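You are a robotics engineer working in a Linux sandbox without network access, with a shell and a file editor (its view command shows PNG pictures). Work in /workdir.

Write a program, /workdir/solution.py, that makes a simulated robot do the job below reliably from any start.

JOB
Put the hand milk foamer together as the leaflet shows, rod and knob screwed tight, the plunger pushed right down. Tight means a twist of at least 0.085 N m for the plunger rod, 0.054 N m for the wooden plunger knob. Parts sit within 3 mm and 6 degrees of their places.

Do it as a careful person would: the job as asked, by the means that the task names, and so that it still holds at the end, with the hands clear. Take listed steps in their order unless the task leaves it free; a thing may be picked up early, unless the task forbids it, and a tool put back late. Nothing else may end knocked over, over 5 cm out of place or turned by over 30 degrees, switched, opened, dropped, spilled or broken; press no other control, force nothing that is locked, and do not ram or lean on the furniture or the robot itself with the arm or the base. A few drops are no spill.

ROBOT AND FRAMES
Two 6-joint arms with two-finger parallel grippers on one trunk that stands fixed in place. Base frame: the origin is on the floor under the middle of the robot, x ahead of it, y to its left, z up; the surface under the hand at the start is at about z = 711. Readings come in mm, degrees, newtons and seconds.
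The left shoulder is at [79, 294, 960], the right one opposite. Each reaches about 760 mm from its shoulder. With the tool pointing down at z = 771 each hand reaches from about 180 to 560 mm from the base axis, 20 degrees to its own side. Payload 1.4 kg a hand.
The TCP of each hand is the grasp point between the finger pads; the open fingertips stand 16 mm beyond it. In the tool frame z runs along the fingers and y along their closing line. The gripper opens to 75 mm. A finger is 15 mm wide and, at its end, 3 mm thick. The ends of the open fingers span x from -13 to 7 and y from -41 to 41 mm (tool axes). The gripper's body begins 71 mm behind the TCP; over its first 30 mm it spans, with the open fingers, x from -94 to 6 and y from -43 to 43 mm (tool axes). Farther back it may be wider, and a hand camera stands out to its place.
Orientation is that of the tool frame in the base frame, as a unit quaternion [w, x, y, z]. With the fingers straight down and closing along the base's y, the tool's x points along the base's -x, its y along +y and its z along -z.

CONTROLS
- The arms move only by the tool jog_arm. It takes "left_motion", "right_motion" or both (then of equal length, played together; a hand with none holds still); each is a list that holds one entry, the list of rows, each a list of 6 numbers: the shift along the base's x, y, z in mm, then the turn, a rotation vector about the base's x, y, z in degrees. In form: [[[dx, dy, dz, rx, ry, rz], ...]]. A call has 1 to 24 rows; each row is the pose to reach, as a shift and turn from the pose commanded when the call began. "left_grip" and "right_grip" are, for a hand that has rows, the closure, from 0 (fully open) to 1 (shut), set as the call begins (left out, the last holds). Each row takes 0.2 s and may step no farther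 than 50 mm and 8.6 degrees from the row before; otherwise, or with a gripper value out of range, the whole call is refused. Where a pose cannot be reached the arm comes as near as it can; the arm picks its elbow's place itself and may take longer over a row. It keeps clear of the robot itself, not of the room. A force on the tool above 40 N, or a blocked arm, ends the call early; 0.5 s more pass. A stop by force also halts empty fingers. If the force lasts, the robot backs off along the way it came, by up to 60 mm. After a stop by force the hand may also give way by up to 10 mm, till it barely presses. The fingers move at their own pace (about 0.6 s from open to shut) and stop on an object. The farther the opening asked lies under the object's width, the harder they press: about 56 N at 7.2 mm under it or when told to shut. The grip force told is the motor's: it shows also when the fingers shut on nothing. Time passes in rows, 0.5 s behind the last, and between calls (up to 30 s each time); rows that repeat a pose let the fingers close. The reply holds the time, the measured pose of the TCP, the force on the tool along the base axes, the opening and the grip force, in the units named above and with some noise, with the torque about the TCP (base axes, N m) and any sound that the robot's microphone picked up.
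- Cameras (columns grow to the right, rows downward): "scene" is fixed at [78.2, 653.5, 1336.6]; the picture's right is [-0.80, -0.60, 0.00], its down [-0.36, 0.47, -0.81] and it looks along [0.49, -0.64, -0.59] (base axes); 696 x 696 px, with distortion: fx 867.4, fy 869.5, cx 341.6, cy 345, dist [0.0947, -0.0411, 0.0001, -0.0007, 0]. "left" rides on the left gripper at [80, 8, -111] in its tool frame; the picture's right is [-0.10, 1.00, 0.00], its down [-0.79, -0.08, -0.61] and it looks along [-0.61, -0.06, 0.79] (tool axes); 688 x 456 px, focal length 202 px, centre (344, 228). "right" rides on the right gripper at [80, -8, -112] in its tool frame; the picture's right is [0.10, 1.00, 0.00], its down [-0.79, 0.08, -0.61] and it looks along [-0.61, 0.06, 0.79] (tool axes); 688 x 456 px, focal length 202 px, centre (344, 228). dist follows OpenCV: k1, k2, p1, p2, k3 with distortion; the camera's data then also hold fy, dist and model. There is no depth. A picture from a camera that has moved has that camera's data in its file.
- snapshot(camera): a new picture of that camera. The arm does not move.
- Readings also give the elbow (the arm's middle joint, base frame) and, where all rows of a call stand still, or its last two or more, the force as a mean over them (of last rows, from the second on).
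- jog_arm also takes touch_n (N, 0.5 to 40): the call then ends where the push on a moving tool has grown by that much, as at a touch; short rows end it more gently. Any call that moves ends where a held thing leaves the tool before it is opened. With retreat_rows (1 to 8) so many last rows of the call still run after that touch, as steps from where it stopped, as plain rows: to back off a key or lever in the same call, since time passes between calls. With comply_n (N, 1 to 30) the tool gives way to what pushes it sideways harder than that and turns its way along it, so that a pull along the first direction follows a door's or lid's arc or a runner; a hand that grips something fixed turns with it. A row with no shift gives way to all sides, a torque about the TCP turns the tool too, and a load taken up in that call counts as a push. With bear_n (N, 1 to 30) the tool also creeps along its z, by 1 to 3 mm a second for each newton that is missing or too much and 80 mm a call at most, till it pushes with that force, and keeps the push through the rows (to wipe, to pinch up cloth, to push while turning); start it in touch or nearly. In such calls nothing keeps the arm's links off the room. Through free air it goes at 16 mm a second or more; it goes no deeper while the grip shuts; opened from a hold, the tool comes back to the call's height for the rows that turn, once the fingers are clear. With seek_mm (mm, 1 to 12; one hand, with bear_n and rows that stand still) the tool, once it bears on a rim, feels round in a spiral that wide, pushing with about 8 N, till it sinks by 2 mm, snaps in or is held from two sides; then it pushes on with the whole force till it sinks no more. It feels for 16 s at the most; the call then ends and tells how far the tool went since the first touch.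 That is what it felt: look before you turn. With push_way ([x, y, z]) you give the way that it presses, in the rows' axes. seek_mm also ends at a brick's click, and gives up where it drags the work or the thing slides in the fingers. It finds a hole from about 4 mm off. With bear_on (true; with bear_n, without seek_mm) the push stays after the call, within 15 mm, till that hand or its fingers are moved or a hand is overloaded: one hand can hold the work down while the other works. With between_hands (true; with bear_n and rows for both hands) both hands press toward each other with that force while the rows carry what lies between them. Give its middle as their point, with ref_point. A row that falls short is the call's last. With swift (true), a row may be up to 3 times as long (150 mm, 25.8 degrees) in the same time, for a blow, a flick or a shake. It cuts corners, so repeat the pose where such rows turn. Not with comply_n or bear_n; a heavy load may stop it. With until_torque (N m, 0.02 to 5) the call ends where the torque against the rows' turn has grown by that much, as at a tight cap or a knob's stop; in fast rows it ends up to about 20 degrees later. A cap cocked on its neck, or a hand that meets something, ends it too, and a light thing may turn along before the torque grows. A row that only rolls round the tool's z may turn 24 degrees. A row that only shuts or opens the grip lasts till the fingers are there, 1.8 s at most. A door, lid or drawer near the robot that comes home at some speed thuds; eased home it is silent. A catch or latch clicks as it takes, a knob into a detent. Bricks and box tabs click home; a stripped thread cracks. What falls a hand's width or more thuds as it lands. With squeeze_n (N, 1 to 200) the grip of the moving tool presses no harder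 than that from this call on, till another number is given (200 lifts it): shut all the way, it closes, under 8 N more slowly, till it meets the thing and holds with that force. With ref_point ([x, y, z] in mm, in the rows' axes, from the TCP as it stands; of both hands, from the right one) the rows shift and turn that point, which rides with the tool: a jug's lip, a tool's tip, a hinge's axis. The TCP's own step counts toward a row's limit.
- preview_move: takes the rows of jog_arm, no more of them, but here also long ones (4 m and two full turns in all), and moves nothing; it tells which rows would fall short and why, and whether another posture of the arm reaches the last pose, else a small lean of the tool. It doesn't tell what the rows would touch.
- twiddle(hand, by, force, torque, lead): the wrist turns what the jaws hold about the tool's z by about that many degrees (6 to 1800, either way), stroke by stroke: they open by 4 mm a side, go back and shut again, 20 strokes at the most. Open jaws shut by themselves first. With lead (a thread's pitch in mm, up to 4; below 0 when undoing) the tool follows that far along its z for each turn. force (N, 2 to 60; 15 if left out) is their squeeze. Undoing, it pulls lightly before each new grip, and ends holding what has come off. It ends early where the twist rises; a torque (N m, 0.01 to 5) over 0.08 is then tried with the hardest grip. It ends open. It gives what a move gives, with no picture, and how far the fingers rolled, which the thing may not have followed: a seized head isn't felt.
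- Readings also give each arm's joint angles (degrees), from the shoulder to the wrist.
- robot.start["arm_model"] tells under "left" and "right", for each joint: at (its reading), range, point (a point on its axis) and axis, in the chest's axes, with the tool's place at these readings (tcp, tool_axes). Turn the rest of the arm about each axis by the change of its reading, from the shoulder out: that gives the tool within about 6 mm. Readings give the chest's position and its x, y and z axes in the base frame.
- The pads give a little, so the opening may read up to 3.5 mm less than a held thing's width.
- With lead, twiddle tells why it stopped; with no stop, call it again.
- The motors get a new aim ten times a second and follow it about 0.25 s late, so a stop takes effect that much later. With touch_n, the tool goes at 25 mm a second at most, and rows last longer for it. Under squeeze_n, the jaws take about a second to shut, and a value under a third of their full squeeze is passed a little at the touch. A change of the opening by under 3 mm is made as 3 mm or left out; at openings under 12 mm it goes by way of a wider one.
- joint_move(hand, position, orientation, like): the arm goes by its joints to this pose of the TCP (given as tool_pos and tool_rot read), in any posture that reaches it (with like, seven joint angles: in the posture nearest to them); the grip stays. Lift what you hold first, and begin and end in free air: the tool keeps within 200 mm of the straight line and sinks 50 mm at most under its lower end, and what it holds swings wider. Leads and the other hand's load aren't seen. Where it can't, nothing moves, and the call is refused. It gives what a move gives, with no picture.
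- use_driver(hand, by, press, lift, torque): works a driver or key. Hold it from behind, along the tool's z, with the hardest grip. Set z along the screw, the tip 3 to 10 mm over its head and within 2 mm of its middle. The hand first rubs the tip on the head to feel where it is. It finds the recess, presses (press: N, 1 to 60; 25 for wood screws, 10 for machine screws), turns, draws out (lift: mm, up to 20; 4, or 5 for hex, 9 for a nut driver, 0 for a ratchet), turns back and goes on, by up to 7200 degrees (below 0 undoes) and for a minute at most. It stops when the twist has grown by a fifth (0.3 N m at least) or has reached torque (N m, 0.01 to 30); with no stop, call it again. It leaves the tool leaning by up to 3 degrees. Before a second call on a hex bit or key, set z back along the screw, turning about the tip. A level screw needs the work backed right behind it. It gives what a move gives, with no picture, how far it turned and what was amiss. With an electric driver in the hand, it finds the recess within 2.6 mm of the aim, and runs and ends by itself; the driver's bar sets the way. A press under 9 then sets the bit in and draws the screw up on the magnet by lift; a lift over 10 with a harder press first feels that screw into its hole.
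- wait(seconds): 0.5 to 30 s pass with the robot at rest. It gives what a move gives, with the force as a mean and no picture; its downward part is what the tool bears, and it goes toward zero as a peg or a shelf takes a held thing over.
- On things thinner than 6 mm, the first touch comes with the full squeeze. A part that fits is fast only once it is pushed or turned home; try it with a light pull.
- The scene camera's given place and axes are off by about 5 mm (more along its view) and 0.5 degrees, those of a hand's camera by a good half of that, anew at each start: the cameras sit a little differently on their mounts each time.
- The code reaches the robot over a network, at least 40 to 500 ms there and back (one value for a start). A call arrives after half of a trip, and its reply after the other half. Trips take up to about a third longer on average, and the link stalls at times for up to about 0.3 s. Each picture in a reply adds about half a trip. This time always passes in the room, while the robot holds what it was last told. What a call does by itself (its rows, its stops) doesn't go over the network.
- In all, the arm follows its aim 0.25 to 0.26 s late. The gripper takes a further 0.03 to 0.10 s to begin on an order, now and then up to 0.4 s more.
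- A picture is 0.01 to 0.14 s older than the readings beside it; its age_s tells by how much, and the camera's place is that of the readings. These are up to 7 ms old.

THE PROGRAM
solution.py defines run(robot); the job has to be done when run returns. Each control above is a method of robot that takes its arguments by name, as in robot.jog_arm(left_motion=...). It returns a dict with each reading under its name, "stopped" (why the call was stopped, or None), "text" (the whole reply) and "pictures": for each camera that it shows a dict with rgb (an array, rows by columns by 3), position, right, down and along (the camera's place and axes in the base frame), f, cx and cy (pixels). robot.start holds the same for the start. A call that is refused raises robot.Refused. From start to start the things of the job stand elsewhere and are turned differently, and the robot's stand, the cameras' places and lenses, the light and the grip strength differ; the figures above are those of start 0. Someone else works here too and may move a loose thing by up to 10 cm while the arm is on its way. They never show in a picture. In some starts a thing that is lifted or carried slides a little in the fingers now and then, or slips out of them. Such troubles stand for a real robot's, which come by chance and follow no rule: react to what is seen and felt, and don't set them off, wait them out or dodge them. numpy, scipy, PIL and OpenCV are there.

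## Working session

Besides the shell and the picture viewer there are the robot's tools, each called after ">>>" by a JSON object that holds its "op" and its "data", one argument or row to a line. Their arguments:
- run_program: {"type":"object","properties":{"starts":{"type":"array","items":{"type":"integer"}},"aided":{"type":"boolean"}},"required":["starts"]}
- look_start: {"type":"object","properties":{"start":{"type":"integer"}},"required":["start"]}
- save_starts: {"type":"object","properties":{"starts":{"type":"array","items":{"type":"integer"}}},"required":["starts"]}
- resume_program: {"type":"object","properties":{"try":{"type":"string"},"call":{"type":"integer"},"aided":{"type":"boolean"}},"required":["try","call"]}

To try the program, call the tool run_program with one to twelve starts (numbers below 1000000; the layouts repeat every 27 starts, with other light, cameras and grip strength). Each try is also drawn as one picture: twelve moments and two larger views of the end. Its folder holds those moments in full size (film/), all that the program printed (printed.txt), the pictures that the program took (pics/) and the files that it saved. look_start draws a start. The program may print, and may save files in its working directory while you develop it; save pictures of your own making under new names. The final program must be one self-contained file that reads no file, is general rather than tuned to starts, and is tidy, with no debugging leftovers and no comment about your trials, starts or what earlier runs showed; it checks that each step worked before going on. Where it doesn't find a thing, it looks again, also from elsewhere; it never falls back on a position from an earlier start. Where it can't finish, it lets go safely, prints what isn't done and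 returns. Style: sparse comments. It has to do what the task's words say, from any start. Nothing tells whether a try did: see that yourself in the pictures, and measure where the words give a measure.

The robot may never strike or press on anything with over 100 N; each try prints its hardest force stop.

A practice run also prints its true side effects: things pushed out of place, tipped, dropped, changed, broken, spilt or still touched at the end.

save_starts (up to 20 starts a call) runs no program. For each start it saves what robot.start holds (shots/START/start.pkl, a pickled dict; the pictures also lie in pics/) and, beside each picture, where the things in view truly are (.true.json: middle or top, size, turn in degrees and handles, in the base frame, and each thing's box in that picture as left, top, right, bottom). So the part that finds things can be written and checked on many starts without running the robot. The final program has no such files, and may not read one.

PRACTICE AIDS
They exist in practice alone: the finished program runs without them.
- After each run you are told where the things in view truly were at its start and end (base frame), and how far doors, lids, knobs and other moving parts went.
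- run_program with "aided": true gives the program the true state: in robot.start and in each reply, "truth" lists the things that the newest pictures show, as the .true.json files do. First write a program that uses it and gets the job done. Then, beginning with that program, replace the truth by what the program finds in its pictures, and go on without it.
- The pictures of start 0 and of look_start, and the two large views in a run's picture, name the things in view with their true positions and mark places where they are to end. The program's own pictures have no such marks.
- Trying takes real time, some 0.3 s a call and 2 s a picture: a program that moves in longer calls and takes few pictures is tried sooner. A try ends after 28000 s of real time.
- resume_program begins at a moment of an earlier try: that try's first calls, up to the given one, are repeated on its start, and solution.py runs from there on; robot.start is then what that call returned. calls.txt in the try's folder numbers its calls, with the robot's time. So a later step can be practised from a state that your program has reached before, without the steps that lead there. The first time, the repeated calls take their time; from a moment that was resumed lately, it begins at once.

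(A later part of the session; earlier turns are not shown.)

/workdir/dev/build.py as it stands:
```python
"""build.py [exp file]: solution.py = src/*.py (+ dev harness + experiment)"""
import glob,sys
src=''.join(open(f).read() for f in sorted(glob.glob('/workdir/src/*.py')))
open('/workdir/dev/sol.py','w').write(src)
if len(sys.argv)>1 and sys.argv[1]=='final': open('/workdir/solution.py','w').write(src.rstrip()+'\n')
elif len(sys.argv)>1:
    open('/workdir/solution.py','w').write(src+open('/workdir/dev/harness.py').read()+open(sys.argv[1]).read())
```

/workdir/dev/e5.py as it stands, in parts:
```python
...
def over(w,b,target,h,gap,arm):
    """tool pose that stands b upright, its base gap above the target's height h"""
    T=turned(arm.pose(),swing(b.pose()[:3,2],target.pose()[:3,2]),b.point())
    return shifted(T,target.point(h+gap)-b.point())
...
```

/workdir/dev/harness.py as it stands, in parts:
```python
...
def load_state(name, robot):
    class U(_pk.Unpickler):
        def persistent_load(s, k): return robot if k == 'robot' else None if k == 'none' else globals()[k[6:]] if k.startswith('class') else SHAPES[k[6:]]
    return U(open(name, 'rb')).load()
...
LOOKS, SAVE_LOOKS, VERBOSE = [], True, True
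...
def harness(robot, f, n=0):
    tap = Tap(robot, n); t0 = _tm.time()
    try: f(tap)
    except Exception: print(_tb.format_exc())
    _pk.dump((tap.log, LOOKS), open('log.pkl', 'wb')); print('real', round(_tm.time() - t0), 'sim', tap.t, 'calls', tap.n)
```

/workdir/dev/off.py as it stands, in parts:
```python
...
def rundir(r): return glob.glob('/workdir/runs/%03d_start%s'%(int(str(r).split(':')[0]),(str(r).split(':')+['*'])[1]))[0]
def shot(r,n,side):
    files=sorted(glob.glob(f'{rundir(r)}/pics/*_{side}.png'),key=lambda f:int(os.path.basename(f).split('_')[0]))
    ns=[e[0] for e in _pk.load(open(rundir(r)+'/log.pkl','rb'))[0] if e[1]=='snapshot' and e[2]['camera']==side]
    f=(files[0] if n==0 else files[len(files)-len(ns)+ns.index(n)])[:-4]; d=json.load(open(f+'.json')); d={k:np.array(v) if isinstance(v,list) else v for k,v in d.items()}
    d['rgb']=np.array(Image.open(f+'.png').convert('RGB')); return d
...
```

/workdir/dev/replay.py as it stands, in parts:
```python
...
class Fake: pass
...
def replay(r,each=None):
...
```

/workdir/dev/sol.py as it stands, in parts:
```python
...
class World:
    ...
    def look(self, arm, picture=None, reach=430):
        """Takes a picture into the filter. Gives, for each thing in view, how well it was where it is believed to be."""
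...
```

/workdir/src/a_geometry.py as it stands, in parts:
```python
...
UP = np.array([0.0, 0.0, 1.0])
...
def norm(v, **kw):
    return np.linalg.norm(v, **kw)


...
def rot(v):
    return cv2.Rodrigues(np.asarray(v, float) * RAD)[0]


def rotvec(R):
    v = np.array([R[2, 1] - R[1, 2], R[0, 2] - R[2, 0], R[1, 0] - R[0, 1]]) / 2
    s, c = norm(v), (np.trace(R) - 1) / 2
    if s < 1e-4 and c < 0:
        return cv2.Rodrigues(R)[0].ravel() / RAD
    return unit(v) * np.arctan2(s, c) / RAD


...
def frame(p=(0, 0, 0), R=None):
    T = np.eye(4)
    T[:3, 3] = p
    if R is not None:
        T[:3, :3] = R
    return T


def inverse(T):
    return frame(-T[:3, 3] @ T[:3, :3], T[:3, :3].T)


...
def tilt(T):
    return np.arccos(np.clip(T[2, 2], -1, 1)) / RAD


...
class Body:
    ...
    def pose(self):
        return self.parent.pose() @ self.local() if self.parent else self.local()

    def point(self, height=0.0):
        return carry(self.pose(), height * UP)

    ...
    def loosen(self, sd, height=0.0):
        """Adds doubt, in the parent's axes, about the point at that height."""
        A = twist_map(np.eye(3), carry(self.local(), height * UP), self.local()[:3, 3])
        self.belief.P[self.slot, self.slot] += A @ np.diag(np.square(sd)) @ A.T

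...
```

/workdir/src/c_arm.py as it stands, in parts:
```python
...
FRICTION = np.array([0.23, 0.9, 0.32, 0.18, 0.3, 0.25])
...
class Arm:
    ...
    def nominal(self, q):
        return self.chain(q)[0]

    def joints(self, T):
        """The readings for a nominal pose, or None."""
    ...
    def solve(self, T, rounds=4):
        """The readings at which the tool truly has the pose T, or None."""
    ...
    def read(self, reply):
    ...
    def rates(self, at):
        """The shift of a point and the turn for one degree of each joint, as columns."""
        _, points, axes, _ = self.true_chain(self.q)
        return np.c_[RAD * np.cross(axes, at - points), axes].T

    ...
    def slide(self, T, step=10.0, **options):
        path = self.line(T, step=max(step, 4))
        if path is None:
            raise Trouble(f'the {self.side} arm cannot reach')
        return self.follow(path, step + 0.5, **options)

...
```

```bash
cd /workdir; grep -v nudge runs/014_start8/printed.txt | cut -c1-200; head -40 runs/014_start8/printed.txt | cut -c1-170
```

```text
0 it 7 gap 1.2 hit [ 0.04 -0.61] after [-2.73  0.64 -4.82] dq [ 0.03  0.7   0.43 -0.35  0.01 -0.04] F [ 0.7  0.2 -1.1] plate [406.89 156.26]
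1 it 7 gap 1.9 hit [-1.28 -0.68] after [-2.54 -0.16 -3.07] dq [ 0.05  0.64  0.16 -0.23  0.09  0.  ] F [-0.5  0.9  0.2] plate [406.81 156.25]
2 it 7 gap 1.2 hit [0.57 1.69] after [0.51 1.58 0.39] dq [ 0.07  0.13 -0.    0.04  0.08  0.06] F [-0.7  0.4  1.1] plate [406.77 156.24]
3 it 7 gap 1.9 hit [-0.76  0.92] after [-3.67  1.89 -3.71] dq [ 0.02  0.67  0.33 -0.12 -0.03 -0.01] F [-0.8  0.4  0.3] plate [406.73 156.23]
4 it 7 gap 1.8 hit [-0.46  1.85] after [-0.71  1.89  0.46] dq [ 0.01  0.08  0.24 -0.11  0.07 -0.02] F [0.  0.8 2.9] plate [406.72 156.24]
5 it 7 gap 1.4 hit [-1.04 -0.42] after [-1.17 -0.46  0.46] dq [ 0.    0.03  0.22 -0.16  0.04  0.03] F [ 0.9 -0.1  0.9] plate [406.73 156.23]
6 it 6 gap 1.9 hit [ 0.92 -1.39] after [ 0.84 -1.44  0.89] dq [-0.07  0.08  0.11  0.06 -0.02  0.03] F [-1.   0.2  1.3] plate [406.73 156.23]
7 it 7 gap 2.9 hit [-0.29 -0.34] after [-0.37 -0.32  0.58] dq [ 0.02  0.21  0.26 -0.16  0.04 -0.02] F [-0.4  0.4  2. ] plate [406.72 156.23]
8 it 3 gap 2.4 hit [1.13 0.19] after [ 1.16 -0.04  0.87] dq [ 0.07  0.12  0.15 -0.04  0.05  0.05] F [-0.8 -0.3  2.6] plate [406.72 156.24]
9 it 7 gap 1.9 hit [-0.91  0.25] after [-1.17  0.16  0.6 ] dq [ 0.09  0.03  0.26 -0.13  0.08  0.01] F [-0.8  0.1  2. ] plate [406.71 156.25]
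10 it 7 gap 1.0 hit [-1.9  -1.05] after [-1.88 -1.13  0.57] dq [-0.07  0.01  0.09 -0.   -0.   -0.01] F [0.2 0.2 1.5] plate [406.71 156.24]
11 it 7 gap 1.6 hit [-0.48  0.67] after [-1.11  0.61  0.64] dq [0.16 0.03 0.18 0.05 0.08 0.06] F [-0.9  1.3  1.7] plate [406.71 156.24]
12 it 7 gap 2.0 hit [-0.52  0.01] after [-0.46 -0.16  0.75] dq [ 0.02  0.16  0.03  0.04  0.03 -0.  ] F [-1.   0.2  1.6] plate [406.7  156.25]
13 it 7 gap 1.6 hit [-0.16  1.2 ] after [-0.44  1.13  0.79] dq [-0.03 -0.03  0.26 -0.12 -0.01  0.  ] F [-0.7 -0.1  0.5] plate [406.7  156.25]
14 it 7 gap 1.6 hit [0.3  0.61] after [0.21 0.49 1.12] dq [ 0.07 -0.02  0.1   0.08  0.08 -0.01] F [0.3 0.1 1.5] plate [406.7  156.26]
15 it 7 gap 1.5 hit [-0.45 -0.03] after [-0.48 -0.04  1.06] dq [-0.07 -0.    0.05  0.09  0.   -0.06] F [-1.5  0.2  2.8] plate [406.69 156.27]
16 it 7 gap 2.5 hit [-2.19  1.37] after [-4.73  2.23 -3.81] dq [ 0.08  0.85  0.14 -0.05  0.05 -0.03] F [-0.9  0.7  0.1] plate [406.69 156.29]
17 it 7 gap 2.2 hit [-0.39 -0.19] after [ 0.41 -0.56  1.54] dq [ 0.03 -0.01  0.24 -0.26  0.03 -0.  ] F [1.2 0.5 3.4] plate [406.68 156.3 ]
18 it 7 gap 0.9 hit [-2.06  1.79] after [-1.65  1.63  0.85] dq [-0.07  0.05 -0.09  0.15  0.   -0.05] F [-1.2  0.1  3. ] plate [406.67 156.31]
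19 it 7 gap 1.6 hit [-0.14  0.64] after [0.52 0.21 1.6 ] dq [ 0.08 -0.07  0.1  -0.04  0.06  0.01] F [-1.   1.1  2.9] plate [406.67 156.32]
20 it 7 gap 1.9 hit [ 0.19 -1.13] after [ 1.11 -1.59  1.85] dq [ 0.03  0.01 -0.06  0.1   0.06  0.  ] F [-0.7  0.   2.7] plate [406.67 156.33]
21 it 7 gap 1.8 hit [-1.58  0.14] after [-1.45 -0.17  1.14] dq [ 0.06  0.04  0.06  0.04  0.06 -0.02] F [-0.3  0.4  2.6] plate [406.66 156.34]
22 it 7 gap 1.8 hit [-0.91  1.81] after [-0.46  1.46  1.19] dq [-0.04  0.06  0.04 -0.04  0.03  0.05] F [-0.9  1.   0.7] plate [406.66 156.35]
23 it 7 gap 2.1 hit [-1.    0.47] after [-0.42  0.18  1.35] dq [-0.04  0.03  0.16 -0.18  0.04 -0.01] F [-0.3  0.1  2.6] plate [406.66 156.36]
[[-0.23 -0.88 -0.32 -0.28 -0.34 -0.43]
 [ 0.23  0.62  0.32  0.18  0.27  0.16]]
real 722 sim 513.1 calls 345
     nudge [ 2.85 -1.61 -1.3 ] [ 0.    0.1   0.   -0.83 -0.05  0.43] [ 0.09  0.26  0.16 -0.2  -0.08 -0.04]
     nudge [ 1.24 -0.15  2.38] [ 0.   -0.35  0.    0.03  0.04 -0.29] [-0.06  0.05  0.03  0.1  -0.06  0.2 ]
     nudge [ 0.84 -0.06  0.38] [ 0.   -0.07  0.   -0.12  0.03 -0.23] [-0.08  0.09  0.04 -0.15  0.06  0.13]
     nudge [-0.1  -0.16  0.85] [ 0.   -0.12  0.    0.11 -0.02  0.17] [0.05 0.04 0.04 0.02 0.04 0.22]
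     nudge [ 0.51 -0.1   0.41] [ 0.   -0.07  0.   -0.06  0.01 -0.08] [ 0.02 -0.05  0.09 -0.04 -0.02 -0.12]
     nudge [ 0.82 -0.53 -0.42] [ 0.    0.04  0.   -0.25 -0.02  0.18] [ 0.02  0.07  0.04 -0.02  0.06  0.06]
0 it 7 gap 1.2 hit [ 0.04 -0.61] after [-2.73  0.64 -4.82] dq [ 0.03  0.7   0.43 -0.35  0.01 -0.04] F [ 0.7  0.2 -1.1] plate [406.89 156.26]
     nudge [ 0.53 -0.96  1.52] [ 0.   -0.23  0.    0.   -0.07  0.65] [-0.02  0.    0.3  -0.29 -0.   -0.22]
     nudge [ 0.65 -0.44  1.14] [ 0.   -0.17  0.   -0.03 -0.02  0.17] [ 0.01  0.08  0.04 -0.04  0.01  0.14]
     nudge [ 0.88 -0.63  0.4 ] [ 0.   -0.08  0.   -0.17 -0.02  0.26] [-0.03  0.11 -0.07  0.13 -0.04 -0.13]
     nudge [ 0.92 -0.58  0.09] [ 0.   -0.03  0.   -0.21 -0.02  0.21] [-0.07  0.06 -0.21  0.21  0.01  0.03]
     nudge [ 0.27 -0.28 -0.59] [ 0.    0.08  0.   -0.14 -0.02  0.16] [ 0.15  0.12 -0.15  0.2   0.04  0.07]
1 it 7 gap 1.9 hit [-1.28 -0.68] after [-2.54 -0.16 -3.07] dq [ 0.05  0.64  0.16 -0.23  0.09  0.  ] F [-0.5  0.9  0.2] plate [406.81 156.25]
     nudge [ 1.34  1.95 -0.52] [ 0.    0.06  0.   -0.18  0.24 -2.15] [ 0.12  0.08 -0.15  0.07  0.23  0.18]
     nudge [-0.55 -0.2   0.01] [ 0.    0.01  0.    0.09 -0.04  0.37] [-0.03  0.02  0.02 -0.09 -0.05 -0.07]
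     nudge [-0.18  0.14  0.24] [ 0.   -0.03  0.    0.07  0.01 -0.06] [-0.06 -0.12  0.05  0.01  0.07 -0.04]
     nudge [-0.17 -0.28 -0.66] [ 0.    0.09  0.   -0.07 -0.03  0.31] [ 0.09 -0.15  0.11 -0.25  0.04 -0.01]
     nudge [-0.89  0.33 -0.52] [0.   0.09 0.   0.14 0.   0.03] [ 0.01 -0.03  0.17 -0.15 -0.01  0.17]
     nudge [ 0.62 -0.07  0.53] [ 0.   -0.08  0.   -0.06  0.02 -0.17] [-0.01  0.11 -0.02 -0.05 -0.01  0.14]
     nudge [0.08 0.1  0.7 ] [ 0.   -0.1   0.    0.07  0.01 -0.12] [-0.05  0.11  0.05 -0.13 -0.03 -0.08]
2 it 7 gap 1.2 hit [0.57 1.69] after [0.51 1.58 0.39] dq [ 0.07  0.13 -0.    0.04  0.08  0.06] F [-0.7  0.4  1.1] plate [406.77 156.24]
     nudge [ 0.05 -1.74  0.3 ] [ 0.   -0.06  0.   -0.11 -0.17  1.5 ] [ 0.1  -0.28  0.08 -0.09  0.16 -0.02]
     nudge [-0.93  0.03 -1.55] [ 0.    0.23  0.    0.   -0.03  0.31] [ 0.07  0.12  0.1   0.02 -0.06 -0.11]
     nudge [1.39 0.06 1.15] [ 0.   -0.18  0.   -0.13  0.06 -0.54] [-0.01  0.12 -0.    0.1   0.    0.25]
     nudge [ 0.89 -0.2   0.76] [ 0.   -0.12  0.   -0.1   0.01 -0.14] [-0.13 -0.24  0.05 -0.11 -0.    0.04]
     nudge [-0.99  0.2  -1.4 ] [ 0.    0.21  0.    0.05 -0.02  0.18] [ 0.04 -0.17  0.09 -0.08  0.04  0.01]
     nudge [ 0.04 -0.21 -1.13] [ 0.    0.16  0.   -0.16 -0.02  0.18] [ 0.01  0.05 -0.05  0.08 -0.02 -0.07]
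3 it 7 gap 1.9 hit [-0.76  0.92] after [-3.67  1.89 -3.71] dq [ 0.02  0.67  0.33 -0.12 -0.03 -0.01] F [-0.8  0.4  0.3] plate [406.73 156.23]
     nudge [ 2.46 -0.09  0.58] [ 0.   -0.12  0.   -0.43  0.08 -0.77] [-0.02 -0.07  0.08 -0.05 -0.01 -0.04]
     nudge [ 0.59 -0.29 -0.4 ] [ 0.    0.05  0.   -0.19 -0.01  0.05] [ 0.02  0.14 -0.15  0.16 -0.01 -0.  ]
     nudge [ 0.69 -0.21  0.31] [ 0.   -0.05  0.   -0.12  0.   -0.06] [-0.05  0.15 -0.19  0.12 -0.05 -0.22]
     nudge [-0.22 -0.02  0.36] [ 0.   -0.05  0.    0.08 -0.01  0.09] [ 0.02  0.03 -0.05  0.27 -0.    0.11]
     nudge [ 0.97 -0.25 -0.05] [ 0.   -0.01  0.   -0.22  0.01 -0.13] [ 0.03 -0.01  0.01  0.18  0.02 -0.08]
     nudge [ 0.73 -0.35 -0.13] [ 0.    0.01  0.   -0.19 -0.01  0.05] [-0.04  0.03 -0.02  0.01 -0.02 -0.04]
4 it 7 gap 1.8 hit [-0.46  1.85] after [-0.71  1.89  0.46] dq [ 0.01  0.08  0.24 -0.11  0.07 -0.02] F [0.  0.8 2.9] plate [406.72 156.24]
     nudge [ 1.64 -3.11  0.67] [ 0.   -0.13  0.   -0.49 -0.24  2.12] [ 0.04 -0.22 -0.03 -0.04  0.19 -0.04]
     nudge [-1.34 -0.04 -1.62] [ 0.    0.24  0.    0.08 -0.06  0.5 ] [ 0.05 -0.11  0.12  0.13  0.03  0.1 ]
     nudge [ 0.95 -0.29 -0.37] [ 0.    0.04  0.   -0.26  0.01 -0.05] [ 0.02  0.05  0.13 -0.31 -0.02 -0.15]
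     nudge [-0.28  0.08  0.85] [ 0.   -0.12  0.    0.16 -0.    0.01] [-0.1   0.14 -0.02 -0.09 -0.1  -0.01]
     nudge [0.03 0.11 0.88] [ 0.   -0.13  0.    0.11  0.01 -0.12] [ 0.05 -0.09  0.07 -0.03  0.01  0.01]
```

View /workdir/runs/014_start8/film.png

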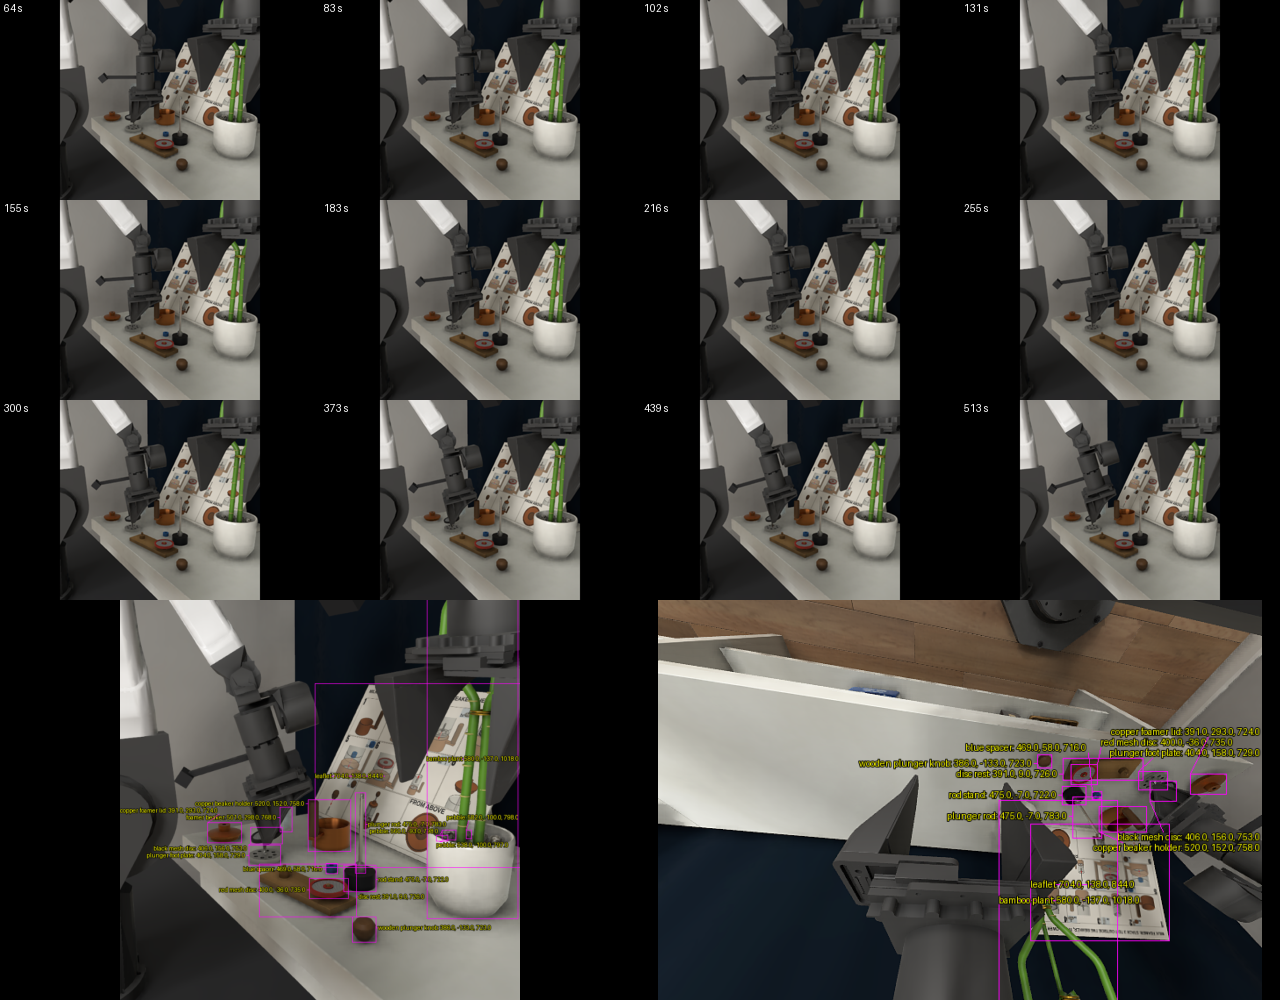

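```bash
cd /workdir; cat > dev/x5.py <<'E'
def fine(arm,at,e,turn=np.zeros(3),joints=(1,3,4,5)):
    J=arm.rates(at)[:,joints]; W=np.array([1,1,.5,.15,.15,0]); A=J*W[:,None]; b=np.r_[e,turn]*W
    reg=np.array([1,.1,1,.1,.1,.03])[list(joints)]
    dq=np.zeros(6); dq[list(joints)]=np.linalg.solve(A.T@A+np.diag(reg**2),A.T@b); return dq
def exp(robot):
    w=load_state('/workdir/runs/011_start8/cp40.pkl',robot); L=w.left; rng=np.random.default_rng(0); P=w['plate']; D=w['black disc']
    for a in w.arms: a.lead=np.array([-FRICTION,FRICTION])
    global VERBOSE; VERBOSE=False; out=[]; rec=[]
    def nudge(dq,learn=True):
        q=L.q; lead=L.lead.copy(); L.nudge(dq,learn); rec.append((dq,L.q-q,lead,L.force))
    for k in range(30):
        off=np.r_[rng.uniform(-1,1,2)*.9,0]
        if tilt(D.pose())>1.5: L.slide(over(w,D,P,37,5,L),3); w.look(L)
        for it in range(6):
            e=P.point(37+1.8)+off-D.point()
            if norm(e[:2])<.4 and abs(e[2])<1: break
            nudge(fine(L,D.point(),e))
        w.look(L); hit=D.point()-P.point(37); p0=P.point()
        nudge(fine(L,D.point(),-UP*(hit[2]+4),joints=(1,3,4)),False); f=L.force; P.loosen([1,1,0,0,0,0]); w.look(L); e=D.point()-P.point(37)
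        print(k,'it',it,'hit',hit,'after',e,'IN ' if e[2]<-1.2 else '   ','F',f,'plate moved',(P.point()-p0)[:2],'tilt %.1f'%tilt(D.pose())); out.append((hit,e))
        nudge(fine(L,D.point(),UP*(2.5-e[2]),joints=(1,3,4)),False); P.loosen([1,1,0,0,0,0]); w.look(L)
    print(L.lead,P.point(),D.point()); _pk.dump((out,rec),open('peck.pkl','wb'))
def run(robot): harness(robot,exp,40)
E
cat dev/x_common.py dev/x5.py > dev/e5.py; python3 dev/build.py dev/e5.py
```

```text
(no output)
```

>>> {"op": "resume_program", "data": {
  "try": "011_start8",
  "call": 40,
  "aided": true
}}

```text
start 8: the program ran to its end; ended at 413 s after 246 calls; force stops 0; side effects: hf coarse is still touched; picture: runs/015_start8/film.png
truly, at the start (base frame, mm): copper beaker holder middle [520.0, 152.0, 758.0], turned -153.0 degrees; foamer beaker middle [501.0, 298.0, 768.0], turned -171.0 degrees; plunger foot plate middle [407.0, 156.0, 729.0], turned -41.0 degrees; black mesh disc middle [383.0, 54.0, 735.0], turned -80.0 degrees; blue spacer middle [469.0, 58.0, 716.0], turned 48.0 degrees; red mesh disc middle [400.0, -37.0, 735.0], turned -80.0 degrees; copper foamer lid middle [391.0, 293.0, 724.0], turned 114.0 degrees; plunger rod middle [475.0, -7.0, 783.0], turned -82.0 degrees; wooden plunger knob middle [386.0, -133.0, 723.0], turned 153.0 degrees; disc rest middle [391.0, 9.0, 726.0], turned -80.0 degrees; pebble middle [524.0, -142.0, 798.0], turned 42.0 degrees; pebble middle [538.0, -100.0, 797.0], turned -4.0 degrees; bamboo plant middle [580.0, -137.0, 1018.0], turned -80.0 degrees; rod stand middle [475.0, -7.0, 722.0], turned -82.0 degrees; pebble middle [538.0, -160.0, 797.0], turned -70.0 degrees; pebble middle [560.0, -93.0,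 798.0], turned -12.0 degrees
truly, at the end (base frame, mm): copper beaker holder middle [520.0, 152.0, 758.0], turned -153.0 degrees; foamer beaker middle [501.0, 298.0, 768.0], turned -171.0 degrees; plunger foot plate middle [378.0, 166.0, 729.0], turned -40.0 degrees; black mesh disc middle [377.0, 166.0, 751.0], turned -26.0 degrees; blue spacer middle [469.0, 58.0, 716.0], turned 48.0 degrees; red mesh disc middle [400.0, -36.0, 735.0], turned -80.0 degrees; copper foamer lid middle [391.0, 293.0, 724.0], turned 114.0 degrees; plunger rod middle [475.0, -7.0, 783.0], turned -82.0 degrees; wooden plunger knob middle [386.0, -133.0, 723.0], turned 153.0 degrees; disc rest middle [391.0, 9.0, 726.0], turned -80.0 degrees; rod stand middle [475.0, -7.0, 722.0], turned -82.0 degrees; pebble middle [538.0, -100.0, 797.0], turned -4.0 degrees; pebble middle [560.0, -93.0, 798.0], turned -12.0 degrees; leaflet middle [704.0, 138.0, 844.0], turned -90.0 degrees; pebble middle [582.0, -100.0, 798.0], turned -73.0 degrees; bamboo plant middle [580.0, -137.0, 1018.0], turned -80.0 degrees
0.7  0.3  0.1] plate moved [-0.11  0.01] tilt 0.4
10 it 2 hit [-1.5  -0.3   1.86] after [-1.25 -0.13 -0.92]     F [ 0.5 -0.3 -0.4] plate moved [-0.16 -0.15] tilt 1.0
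11 it 5 hit [1.05 0.24 3.64] after [1.41 0.07 0.45]     F [0.6 0.3 1.8] plate moved [ 0.09 -0.09] tilt 2.3
12 it 1 hit [-0.48  0.02  1.76] after [-0.82  0.1  -2.11] IN  F [1.  0.1 0.1] plate moved [-0.05 -0.06] tilt 0.7
13 it 2 hit [0.14 1.3  2.25] after [1.23 0.82 0.4 ]     F [ 0.  -0.1  2. ] plate moved [ 0.06 -0.09] tilt 1.5
14 it 2 hit [-0.2   0.85  2.26] after [-1.13  1.15 -3.35] IN  F [-1.7  1.   0.2] plate moved [-0.24  0.04] tilt 1.6
15 it 1 hit [-0.39 -0.04  1.51] after [-1.45  0.38 -3.75] IN  F [-1.2  1.5  0.1] plate moved [-0.17  0.06] tilt 0.7
16 it 5 hit [-1.06  0.5   2.2 ] after [-1.05  0.68 -3.95] IN  F [-0.3  0.8  0.2] plate moved [-1.15  0.32] tilt 1.2
17 it 2 hit [-0.64  0.32  2.08] after [-1.03  0.36 -3.15] IN  F [-0.1  0.7  0.3] plate moved [-0.08  0.02] tilt 0.5
18 it 3 hit [-1.08  1.19  2.11] after [-0.83  1.04 -2.75] IN  F [-0.4  0.5  0.9] plate moved [-0.14 -0.08] tilt 0.9
19 it 5 hit [0.43 0.19 1.8 ] after [-0.68  0.56 -5.26] IN  F [-0.3 -1.1 -0.5] plate moved [-1.73  0.78] tilt 1.2
20 it 3 hit [-0.67  0.16  1.47] after [-1.23  0.55 -5.15] IN  F [-1.4  0.8  0.2] plate moved [-2.21  0.6 ] tilt 0.3
21 it 0 hit [ 0.51 -0.15  1.69] after [-1.1   0.64 -4.03] IN  F [-1.   0.3 -0.1] plate moved [-0.66  0.02] tilt 0.4
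22 it 0 hit [-0.33  0.36  1.73] after [-1.    0.69 -3.81] IN  F [ 0.2 -0.6  0.5] plate moved [-1.42  0.49] tilt 0.4
23 it 2 hit [-0.89  0.31  1.7 ] after [-1.22  0.58 -4.29] IN  F [-0.8  0.9 -0.3] plate moved [-1.21  0.38] tilt 0.6
24 it 0 hit [-0.92  0.56  1.69] after [-1.4   0.86 -4.35] IN  F [ 1.   0.7 -0.8] plate moved [-1.43  0.49] tilt 0.7
25 it 2 hit [-0.37 -0.07  1.83] after [-1.4   0.59 -5.39] IN  F [-0.9  1.3 -0.4] plate moved [-1.96  0.42] tilt 0.9
26 it 5 hit [-0.55 -0.12  1.85] after [-0.7  -0.12 -1.27] IN  F [-1.1 -0.2  0.1] plate moved [ 0.08 -0.15] tilt 0.4
27 it 3 hit [-0.7  -0.54  1.93] after [ 1.   -1.4   0.48]     F [ 0.6 -0.6  2.4] plate moved [ 0.   -0.02] tilt 0.3
28 it 5 hit [0.04 0.5  2.02] after [ 0.5   0.3  -0.09]     F [-0.9  0.5  1.5] plate moved [-0.03 -0.18] tilt 0.4
29 it 5 hit [-1.59 -0.4   2.27] after [-0.58 -0.37 -2.36] IN  F [-1.7  1.3  0.8] plate moved [-0.04 -0.49] tilt 0.5
[[-0.23 -0.9  -0.32 -0.19 -0.27 -0.53]
 [ 0.23  0.56  0.32  0.26  0.21  0.18]] [377.88 165.93 710.84] [376.   166.29 748.72]
real 663 sim 412.5 calls 286
```

```bash
cd /workdir; head -11 runs/015_start8/printed.txt | cut -c1-170; python3 dev/off.py 15 $(ls runs/015_start8/look*.pkl | sed 's/.*look//;s/_.*//' | sort -n | tail -9 | head -6 | paste -sd,) 4 >/dev/null; python3 - <<'E'
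import pickle,numpy as np
np.set_printoptions(precision=2,suppress=True,linewidth=200)
out,rec=pickle.load(open('runs/015_start8/peck.pkl','rb'))
A=np.array([r[0] for r in rec]);B=np.array([r[1] for r in rec])
print((B-A).mean(0),(B-A).std(0)); print(np.corrcoef((B-A).T))
E
```

```text
0 it 5 hit [-0.22 -0.01  1.96] after [-0.18 -0.11 -1.02]     F [-0.2 -0.2  0.3] plate moved [ 0.19 -0.13] tilt 0.6
1 it 2 hit [-1.49 -0.48  1.92] after [-0.62 -0.75 -0.49]     F [0.1 0.4 0.9] plate moved [ 0.07 -0.09] tilt 1.0
2 it 5 hit [0.6  0.42 4.27] after [ 1.36 -0.27  0.3 ]     F [ 1.1 -0.1  2.7] plate moved [0.08 0.05] tilt 2.1
3 it 1 hit [-0.69  0.72  2.35] after [-1.23  0.98 -3.18] IN  F [ 0.5 -0.3 -0.6] plate moved [-0.03 -0.05] tilt 0.4
4 it 1 hit [-0.61  1.05  1.26] after [-1.07  1.21 -2.7 ] IN  F [ 0.2 -0.4  0.7] plate moved [-0.03 -0.07] tilt 0.8
5 it 1 hit [ 0.3  -0.77  2.45] after [ 1.22 -1.23  0.32]     F [0.  0.2 1.8] plate moved [-0.06  0.11] tilt 1.8
6 it 1 hit [ 0.14 -0.51  1.13] after [-1.39  0.29 -4.74] IN  F [-0.1  0.  -0.4] plate moved [-0.35 -0.02] tilt 0.2
7 it 2 hit [-0.1  -0.02  2.75] after [-1.35  0.56 -4.27] IN  F [ 0.6  0.5 -0.5] plate moved [-0.55  0.18] tilt 0.8
8 it 2 hit [0.33 0.12 1.77] after [-1.14  0.76 -3.6 ] IN  F [-0.4 -0.4  0. ] plate moved [-0.01 -0.09] tilt 1.1
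9 it 4 hit [-1.07  0.37  1.23] after [-1.46  0.5  -0.47]     F [-0.7  0.3  0.1] plate moved [-0.11  0.01] tilt 0.4
10 it 2 hit [-1.5  -0.3   1.86] after [-1.25 -0.13 -0.92]     F [ 0.5 -0.3 -0.4] plate moved [-0.16 -0.15] tilt 1.0
[ 0.01 -0.05  0.06 -0.03 -0.    0.03] [0.06 0.21 0.12 0.18 0.06 0.1 ]
[[ 1.   -0.29  0.14 -0.06  0.39  0.08]
 [-0.29  1.   -0.33 -0.02 -0.21 -0.  ]
 [ 0.14 -0.33  1.   -0.49  0.03 -0.11]
 [-0.06 -0.02 -0.49  1.    0.19  0.07]
 [ 0.39 -0.21  0.03  0.19  1.    0.07]
 [ 0.08 -0.   -0.11  0.07  0.07  1.  ]]
```

View /workdir/view/a.png

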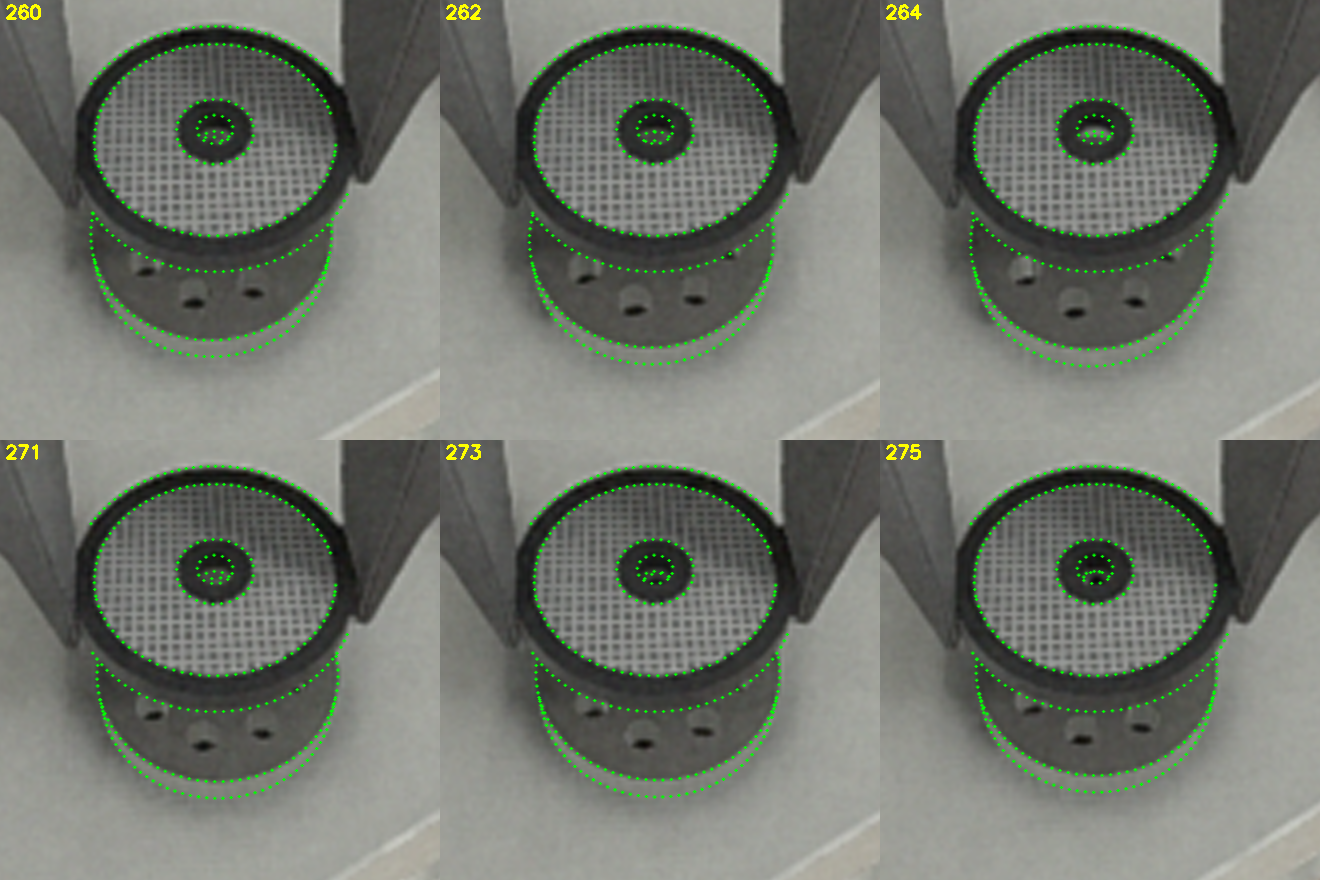

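```bash
cd /workdir; cat > dev/t1.py <<'E'
exec(open('/workdir/dev/replay.py').read())
rb=Fake(); rb.start=_pk.load(open('/workdir/shots/8/start.pkl','rb')); w=World(rb); a=w.left
log,L=_pk.load(open('runs/015_start8/log.pkl','rb')); Q={l['n']:l['q'] for l in L}
w=load_state('runs/011_start8/cp40.pkl',None); a=w.left; aim=a.aim
D=[]
for n,name,kw,r in log:
    if name=='jog_arm':
        a.read(r); q=a.q; row=np.array(kw['left_motion'][0]); A=[a.joints(frame(aim[:3,3]+x[:3],rot(x[3:])@aim[:3,:3])) for x in row[-2:]]
        aim=frame(aim[:3,3]+row[-1,:3],rot(row[-1,3:])@aim[:3,:3])
        if n<90: print(n,'q',q,'peak-q',A[0]-q,'end-q',A[1]-q,r['left_wrist_force'])
    else:
        D.append(Q[n]-q)
        if n<90: print(n,'   pic',Q[n]-q)
D=np.array(D); print(D.mean(0),D.std(0))
E
python3 dev/t1.py
```

```text
41 q [20.57 51.39 83.02 52.03 87.61 -1.4 ] peak-q [-0.09  0.63 -0.15  0.13 -0.19  0.06] end-q [-0.09  0.   -0.15  0.25  0.02 -0.11] [0.6, 1.0, -0.4]
42 q [20.59 51.17 83.03 52.25 87.71 -1.8 ] peak-q [-0.02 -1.03 -0.01  0.11  0.27 -0.39] end-q [-0.02 -0.44 -0.01  0.02  0.08 -0.23] [1.0, -0.3, -0.3]
43 q [20.55 51.1  83.01 52.31 87.72 -1.81] peak-q [ 0.04 -1.02  0.02 -0.21  0.   -0.33] end-q [ 0.04 -0.4   0.02 -0.13  0.   -0.16] [0.0, -1.0, 0.4]
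44 q [20.54 51.1  82.98 52.28 87.78 -1.8 ] peak-q [ 0.   -1.02  0.03 -0.22 -0.05  0.24] end-q [ 0.   -0.4   0.03 -0.12 -0.05  0.07] [-0.2, 0.4, 0.0]
45 q [20.51 51.06 83.03 52.15 87.7  -1.7 ] peak-q [ 0.03 -0.98 -0.05 -0.09 -0.2   0.33] end-q [ 0.03 -0.36 -0.05  0.02 -0.01  0.15] [1.6, -0.7, -0.9]
46    pic [ 0.01 -0.14  0.24 -0.14  0.06 -0.07]
47 q [20.53 51.29 83.31 51.42 87.79 -1.7 ] peak-q [-0.01  1.26 -0.05 -0.24 -0.03 -0.1 ] end-q [-0.01  0.63 -0.05 -0.14 -0.03 -0.1 ] [-0.2, -0.2, 0.3]
48    pic [ 0.06 -0.16  0.26 -0.12  0.02 -0.03]
49 q [20.59 50.49 83.59 51.6  87.81 -1.7 ] peak-q [-0.01 -0.83 -0.02  0.28  0.04 -0.06] end-q [-0.01 -0.2  -0.02  0.18  0.04 -0.06] [-0.2, 0.5, -0.4]
50    pic [-0.06 -0.16  0.24 -0.14 -0.   -0.08]
51 q [20.6  50.61 83.88 51.28 87.7  -0.8 ] peak-q [-0.07  0.81 -0.04  0.03 -0.25  0.21] end-q [-0.07  0.18 -0.04  0.13 -0.06  0.02] [2.4, -1.1, 0.0]
52 q [20.58 50.62 83.9  51.39 87.71 -0.8 ] peak-q [ 0.02 -1.02 -0.02  0.17  0.03 -0.44] end-q [ 0.02 -0.39 -0.02  0.08  0.03 -0.24] [1.4, -0.8, -0.4]
53    pic [-0.03 -0.14  0.18 -0.06 -0.02 -0.06]
54 q [20.61 50.79 84.1  50.71 87.8  -0.8 ] peak-q [-0.06  1.31 -0.03 -0.16 -0.1  -0.12] end-q [-0.06  0.67 -0.03 -0.08 -0.1  -0.12] [0.1, 0.4, 0.9]
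55    pic [ 0.09 -0.12  0.18 -0.11 -0.02 -0.01]
56 q [20.67 49.92 84.58 50.72 87.71 -0.8 ] peak-q [ 0.04 -0.66 -0.29  0.39  0.09 -0.06] end-q [ 0.04 -0.02 -0.29  0.31  0.09 -0.06] [0.4, 0.0, -0.5]
57    pic [-0.01 -0.11  0.14 -0.04  0.03 -0.04]
58 q [20.58 49.96 84.7  50.42 87.81 -2.3 ] peak-q [ 0.07  0.94  0.02 -0.15  0.41 -0.51] end-q [ 0.07  0.31  0.02 -0.07  0.23 -0.3 ] [0.5, 1.1, 0.1]
59 q [20.58 50.24 84.81 50.29 87.81 -2.7 ] peak-q [ 0.    0.72 -0.11 -0.03  0.38 -0.43] end-q [ 0.    0.07 -0.11  0.06  0.18 -0.2 ] [0.9, 0.4, -0.3]
60 q [20.58 50.18 84.87 50.18 87.81 -2.7 ] peak-q [ 0.   -1.14 -0.05 -0.01  0.07 -0.56] end-q [ 0.   -0.51 -0.05  0.08  0.07 -0.33] [-0.1, 1.0, 0.4]
61 q [20.46 49.96 84.99 50.12 87.82 -2.8 ] peak-q [ 0.12 -1.   -0.13  0.13  0.06 -0.51] end-q [ 0.12 -0.35 -0.13  0.13  0.06 -0.26] [1.3, -0.5, 0.4]
62 q [20.56 50.   84.96 49.96 87.92 -2.3 ] peak-q [-0.11 -0.18  0.03  0.04 -0.38  0.06] end-q [-0.11 -0.18  0.03  0.12 -0.17 -0.19] [0.4, 0.2, -0.5]
63 q [20.61 49.5  85.21 50.01 87.9  -2.2 ] peak-q [-0.05 -0.57 -0.25  0.24  0.03  0.23] end-q [-0.05  0.07 -0.25  0.18  0.03  0.  ] [1.1, -0.2, 0.5]
64    pic [-0.02 -0.15  0.26 -0.16  0.04 -0.01]
65 q [20.63 49.89 85.43 49.14 87.89 -2.1 ] peak-q [-0.04  1.43  0.04 -0.28 -0.26 -0.26] end-q [-0.04  0.82  0.04 -0.21 -0.03 -0.26] [1.1, -0.1, 2.7]
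66    pic [-0.08 -0.13  0.25 -0.2  -0.02 -0.12]
67 q [20.63 49.27 85.68 49.3  87.79 -2.2 ] peak-q [-0.09 -0.75  0.01  0.09  0.11 -0.16] end-q [-0.09 -0.15  0.01  0.02  0.11 -0.16] [1.1, -0.9, -0.2]
68    pic [-0.12 -0.13  0.19 -0.07  0.06 -0.  ]
69 q [20.61 50.55 83.22 52.59 87.89 -2.2 ] peak-q [ 0.15  1.07 -0.86  0.48  0.03  0.08] end-q [ 0.    0.47 -0.64  0.41 -0.   -0.06] [0.3, -0.3, -0.5]
70    pic [-0.08 -0.19  0.27 -0.1  -0.03 -0.03]
71 q [20.59 50.82 83.41 51.9  87.91 -2.3 ] peak-q [-0.05  0.8   0.09 -0.2  -0.   -0.48] end-q [-0.05  0.19  0.09 -0.12 -0.   -0.24] [0.0, -0.5, 0.8]
72    pic [-0.04 -0.18  0.3  -0.15 -0.01 -0.02]
73 q [20.63 51.27 83.92 50.84 87.89 -2.2 ] peak-q [-0.08  1.05 -0.21  0.08  0.02 -0.27] end-q [-0.08  0.45 -0.21  0.18  0.02 -0.27] [0.5, -0.3, -0.6]
74    pic [-0.06 -0.1   0.2  -0.1   0.02 -0.1 ]
75 q [20.64 50.14 84.38 50.91 87.88 -2.29] peak-q [-0.08 -0.68 -0.26  0.7   0.07 -0.14] end-q [-0.08 -0.08 -0.26  0.61  0.07 -0.14] [0.9, -0.6, 0.0]
76    pic [-0.1  -0.13  0.24 -0.1  -0.    0.01]
77 q [20.51 50.3  84.68 50.68 87.89 -2.9 ] peak-q [ 0.03  0.71 -0.07  0.17  0.39 -0.37] end-q [ 0.03  0.1  -0.07  0.17  0.17 -0.13] [0.6, -0.6, -0.1]
78    pic [-0.   -0.14  0.17 -0.07  0.   -0.01]
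79 q [20.61 50.64 85.01 49.95 87.89 -2.9 ] peak-q [-0.1   1.02 -0.16 -0.04  0.02 -0.14] end-q [-0.1   0.43 -0.16  0.05  0.02 -0.14] [0.2, -0.4, 0.7]
80    pic [-0.03 -0.11  0.16 -0.04  0.    0.03]
81 q [20.63 49.68 85.35 50.17 87.89 -2.9 ] peak-q [-0.04 -0.8  -0.18  0.56  0.06 -0.09] end-q [-0.04 -0.21 -0.18  0.46  0.06 -0.09] [0.5, -0.2, -0.7]
82    pic [-0.03 -0.19  0.24 -0.09 -0.01  0.01]
83 q [20.63 49.64 85.48 49.92 87.69 -2.  ] peak-q [-0.03  0.78  0.11 -0.18 -0.22  0.34] end-q [-0.03  0.19  0.11 -0.08  0.01  0.12] [0.5, 0.2, -0.1]
84    pic [-0.01 -0.15  0.27 -0.12  0.03 -0.05]
85 q [20.52 49.67 85.87 49.09 87.69 -2.  ] peak-q [ 0.09  1.48 -0.12 -0.18  0.05 -0.15] end-q [ 0.09  0.89 -0.12 -0.07  0.05 -0.15] [0.0, 0.2, 1.8]
86    pic [ 0.09 -0.15  0.32 -0.19  0.04 -0.07]
87 q [20.5  49.09 86.42 49.23 87.7  -2.  ] peak-q [ 0.12 -0.79 -0.23  0.13  0.09 -0.16] end-q [ 0.12 -0.2  -0.23  0.02  0.09 -0.16] [-0.5, -0.3, 0.2]
88    pic [ 0.01 -0.14  0.25 -0.18  0.04 -0.07]
89 q [20.59 49.88 84.08 52.19 87.91 -2.  ] peak-q [-0.21  1.13 -0.54  0.14  0.36 -0.47] end-q [-0.13  0.53 -0.32  0.04  0.13 -0.28] [-1.5, 0.7, -0.4]
[-0.02 -0.14  0.23 -0.11  0.01 -0.04] [0.04 0.03 0.04 0.04 0.03 0.04]
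```

```bash
cd /workdir; cat > dev/t1.py <<'E'
exec(open('/workdir/dev/replay.py').read())
np.set_printoptions(precision=3)
M={'left':[],'right':[]}
for s in range(40):
    rb=Fake(); rb.start=_pk.load(open(f'/workdir/shots/{s}/start.pkl','rb')); w=World(rb)
    for a in w.arms:
        sh=rb.start['pictures'][a.side]; u,_,v=np.linalg.svd(np.c_[sh['right'],sh['down'],sh['along']]); m=inverse(a.nominal(a.q))@frame(sh['position'],u@v)
        M[a.side].append(np.r_[m[:3,3]-a.told_mount[:3,3],rotvec(m[:3,:3]@a.told_mount[:3,:3].T)])
for k in M: A=np.array(M[k]); print(k,A.mean(0),A.std(0)); print(A[:10])
E
python3 dev/t1.py
```

```text
left [-0.146 -0.099  0.013  0.003  0.008  0.006] [0.528 0.414 0.233 0.05  0.063 0.073]
[[-0.834  0.114  0.619  0.074  0.024  0.014]
 [ 0.614 -0.296 -0.055 -0.054 -0.095  0.112]
 [-0.428 -0.459  0.236 -0.057  0.168  0.113]
 [-0.195  0.291 -0.304 -0.016 -0.04  -0.044]
 [-0.127 -0.706 -0.18  -0.02  -0.081  0.17 ]
 [-0.854  0.553  0.196  0.009 -0.017 -0.025]
 [-0.484 -0.207 -0.166 -0.071 -0.014  0.015]
 [-0.328  0.399 -0.386  0.117 -0.083  0.052]
 [ 0.444  0.208 -0.082  0.037 -0.067  0.014]
 [-0.476 -0.054 -0.141 -0.046  0.044 -0.029]]
right [ 0.047 -0.082  0.048 -0.008 -0.015  0.013] [0.216 0.133 0.165 0.056 0.05  0.063]
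[[-0.118  0.088  0.058  0.1   -0.019  0.071]
 [ 0.208 -0.323 -0.034 -0.025 -0.042  0.005]
 [-0.002  0.18   0.226 -0.085  0.064  0.115]
 [ 0.207  0.018  0.01  -0.014 -0.004 -0.039]
 [ 0.025 -0.028 -0.349  0.011 -0.062  0.185]
 [-0.093  0.001  0.21  -0.032  0.022  0.008]
 [-0.152 -0.081 -0.181  0.006 -0.129  0.02 ]
 [ 0.277 -0.044 -0.077  0.091 -0.034  0.059]
 [ 0.012 -0.026 -0.001 -0.022 -0.088  0.036]
 [ 0.152 -0.06   0.126 -0.116  0.009 -0.001]]
```

```bash
cd /workdir; cat > dev/t1.py <<'E'
exec(open('/workdir/dev/replay.py').read())
for r in ('10:2','10:16','11'):
    s=int(rundir(r).split('start')[1]); rb=Fake(); rb.start=_pk.load(open(f'/workdir/shots/{s}/start.pkl','rb')); w=World(rb); log,L=_pk.load(open(rundir(r)+'/log.pkl','rb'))
    M={'left':[],'right':[]}
    for n,name,kw,rep in log:
        a=w.left if 'left_motion' in kw or kw.get('camera')=='left' else w.right
        if name=='jog_arm': a.read(rep); continue
        sh=shot(r,n,a.side); u,_,v=np.linalg.svd(np.c_[sh['right'],sh['down'],sh['along']]); m=inverse(a.nominal(a.q))@frame(sh['position'],u@v)
        M[a.side].append(np.r_[m[:3,3]-a.told_mount[:3,3],rotvec(m[:3,:3]@a.told_mount[:3,:3].T)])
    for k in M: A=np.array(M[k]); print(r,k,len(A),A.mean(0),A.std(0))
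    print(np.array(M['left'])[:14])
E
python3 dev/t1.py
```

```text
10:2 left 33 [-0.24 -0.07  0.18  0.01  0.06  0.05] [0.41 0.56 0.2  0.09 0.05 0.05]
10:2 right 33 [ 0.28 -0.07  0.06  0.    0.04  0.08] [0.29 0.19 0.24 0.08 0.09 0.05]
[[-0.5  -0.28  0.13  0.04  0.13  0.12]
 [-0.55  0.18  0.16  0.08  0.16  0.08]
 [-0.17 -0.6   0.19 -0.03  0.07  0.01]
 [-0.83 -0.16 -0.05 -0.04  0.06  0.11]
 [-0.07  0.19  0.06  0.1   0.1   0.03]
 [-0.04  0.29  0.27  0.09  0.12 -0.04]
 [ 0.66 -0.89 -0.08 -0.05  0.04  0.11]
 [ 0.27 -0.4   0.11 -0.14 -0.03  0.08]
 [-0.93 -0.    0.32  0.05  0.06  0.02]
 [-0.56  0.58  0.2   0.03  0.09  0.06]
 [ 0.01 -0.79  0.26 -0.13  0.01  0.06]
 [-0.4  -0.32  0.06 -0.04  0.11  0.1 ]
 [-0.12  0.79  0.32  0.12  0.09  0.02]
 [ 0.09  0.81 -0.06  0.1   0.05 -0.03]]
10:16 left 33 [ 0.08 -0.29 -0.1  -0.03 -0.   -0.05] [0.41 0.42 0.19 0.04 0.03 0.04]
10:16 right 33 [ 0.16 -0.02 -0.08 -0.03 -0.02 -0.07] [0.33 0.31 0.2  0.05 0.06 0.07]
[[-0.06 -0.21 -0.06 -0.05  0.01 -0.05]
 [-0.46 -0.36 -0.04  0.    0.01 -0.03]
 [ 0.47 -0.83 -0.25 -0.07 -0.02  0.02]
 [-0.59 -0.84 -0.04 -0.07 -0.08  0.03]
 [ 0.32 -0.81 -0.1  -0.1  -0.03  0.01]
 [ 0.15  0.1   0.12 -0.08  0.06 -0.07]
 [ 0.36 -0.32  0.01 -0.04  0.03 -0.03]
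 [ 0.54 -0.62 -0.19 -0.06 -0.03  0.01]
 [ 0.5  -0.79 -0.15 -0.09  0.04 -0.04]
 [ 0.46 -0.31 -0.29 -0.05 -0.02 -0.05]
 [ 0.08  0.72 -0.2  -0.09  0.02 -0.07]
 [-0.15 -0.48  0.04 -0.02  0.06 -0.02]
 [-0.23  0.59  0.07  0.08 -0.01 -0.04]
 [-0.53  0.21  0.01 -0.02 -0.06 -0.06]]
11 left 14 [ 0.52 -0.02 -0.06  0.01 -0.03  0.01] [0.23 0.48 0.28 0.03 0.03 0.04]
11 right 3 [ 0.31 -0.   -0.08  0.03 -0.03  0.06] [0.2  0.18 0.09 0.02 0.01 0.06]
[[ 0.64  0.16 -0.5   0.03 -0.04  0.05]
 [ 0.67  0.16 -0.35  0.   -0.    0.05]
 [ 0.57  0.48 -0.53  0.03 -0.03  0.02]
 [ 0.67  0.12  0.19  0.01 -0.06 -0.  ]
 [ 0.67  0.12  0.19  0.01 -0.06 -0.  ]
 [ 0.71  0.22  0.19  0.01 -0.05 -0.  ]
 [ 0.21 -0.78  0.19 -0.01 -0.02  0.02]
 [ 0.11 -0.64  0.3  -0.04 -0.03  0.07]
 [ 0.31 -0.3  -0.11 -0.03 -0.02 -0.04]
 [ 0.13 -0.73  0.03 -0.   -0.01  0.06]
 [ 0.76  1.1   0.26  0.08  0.04 -0.11]
 [ 0.82 -0.15 -0.33 -0.03 -0.02  0.01]
 [ 0.37 -0.21 -0.2   0.05 -0.07  0.03]
 [ 0.62  0.13 -0.17 -0.05 -0.06 -0.02]]
```

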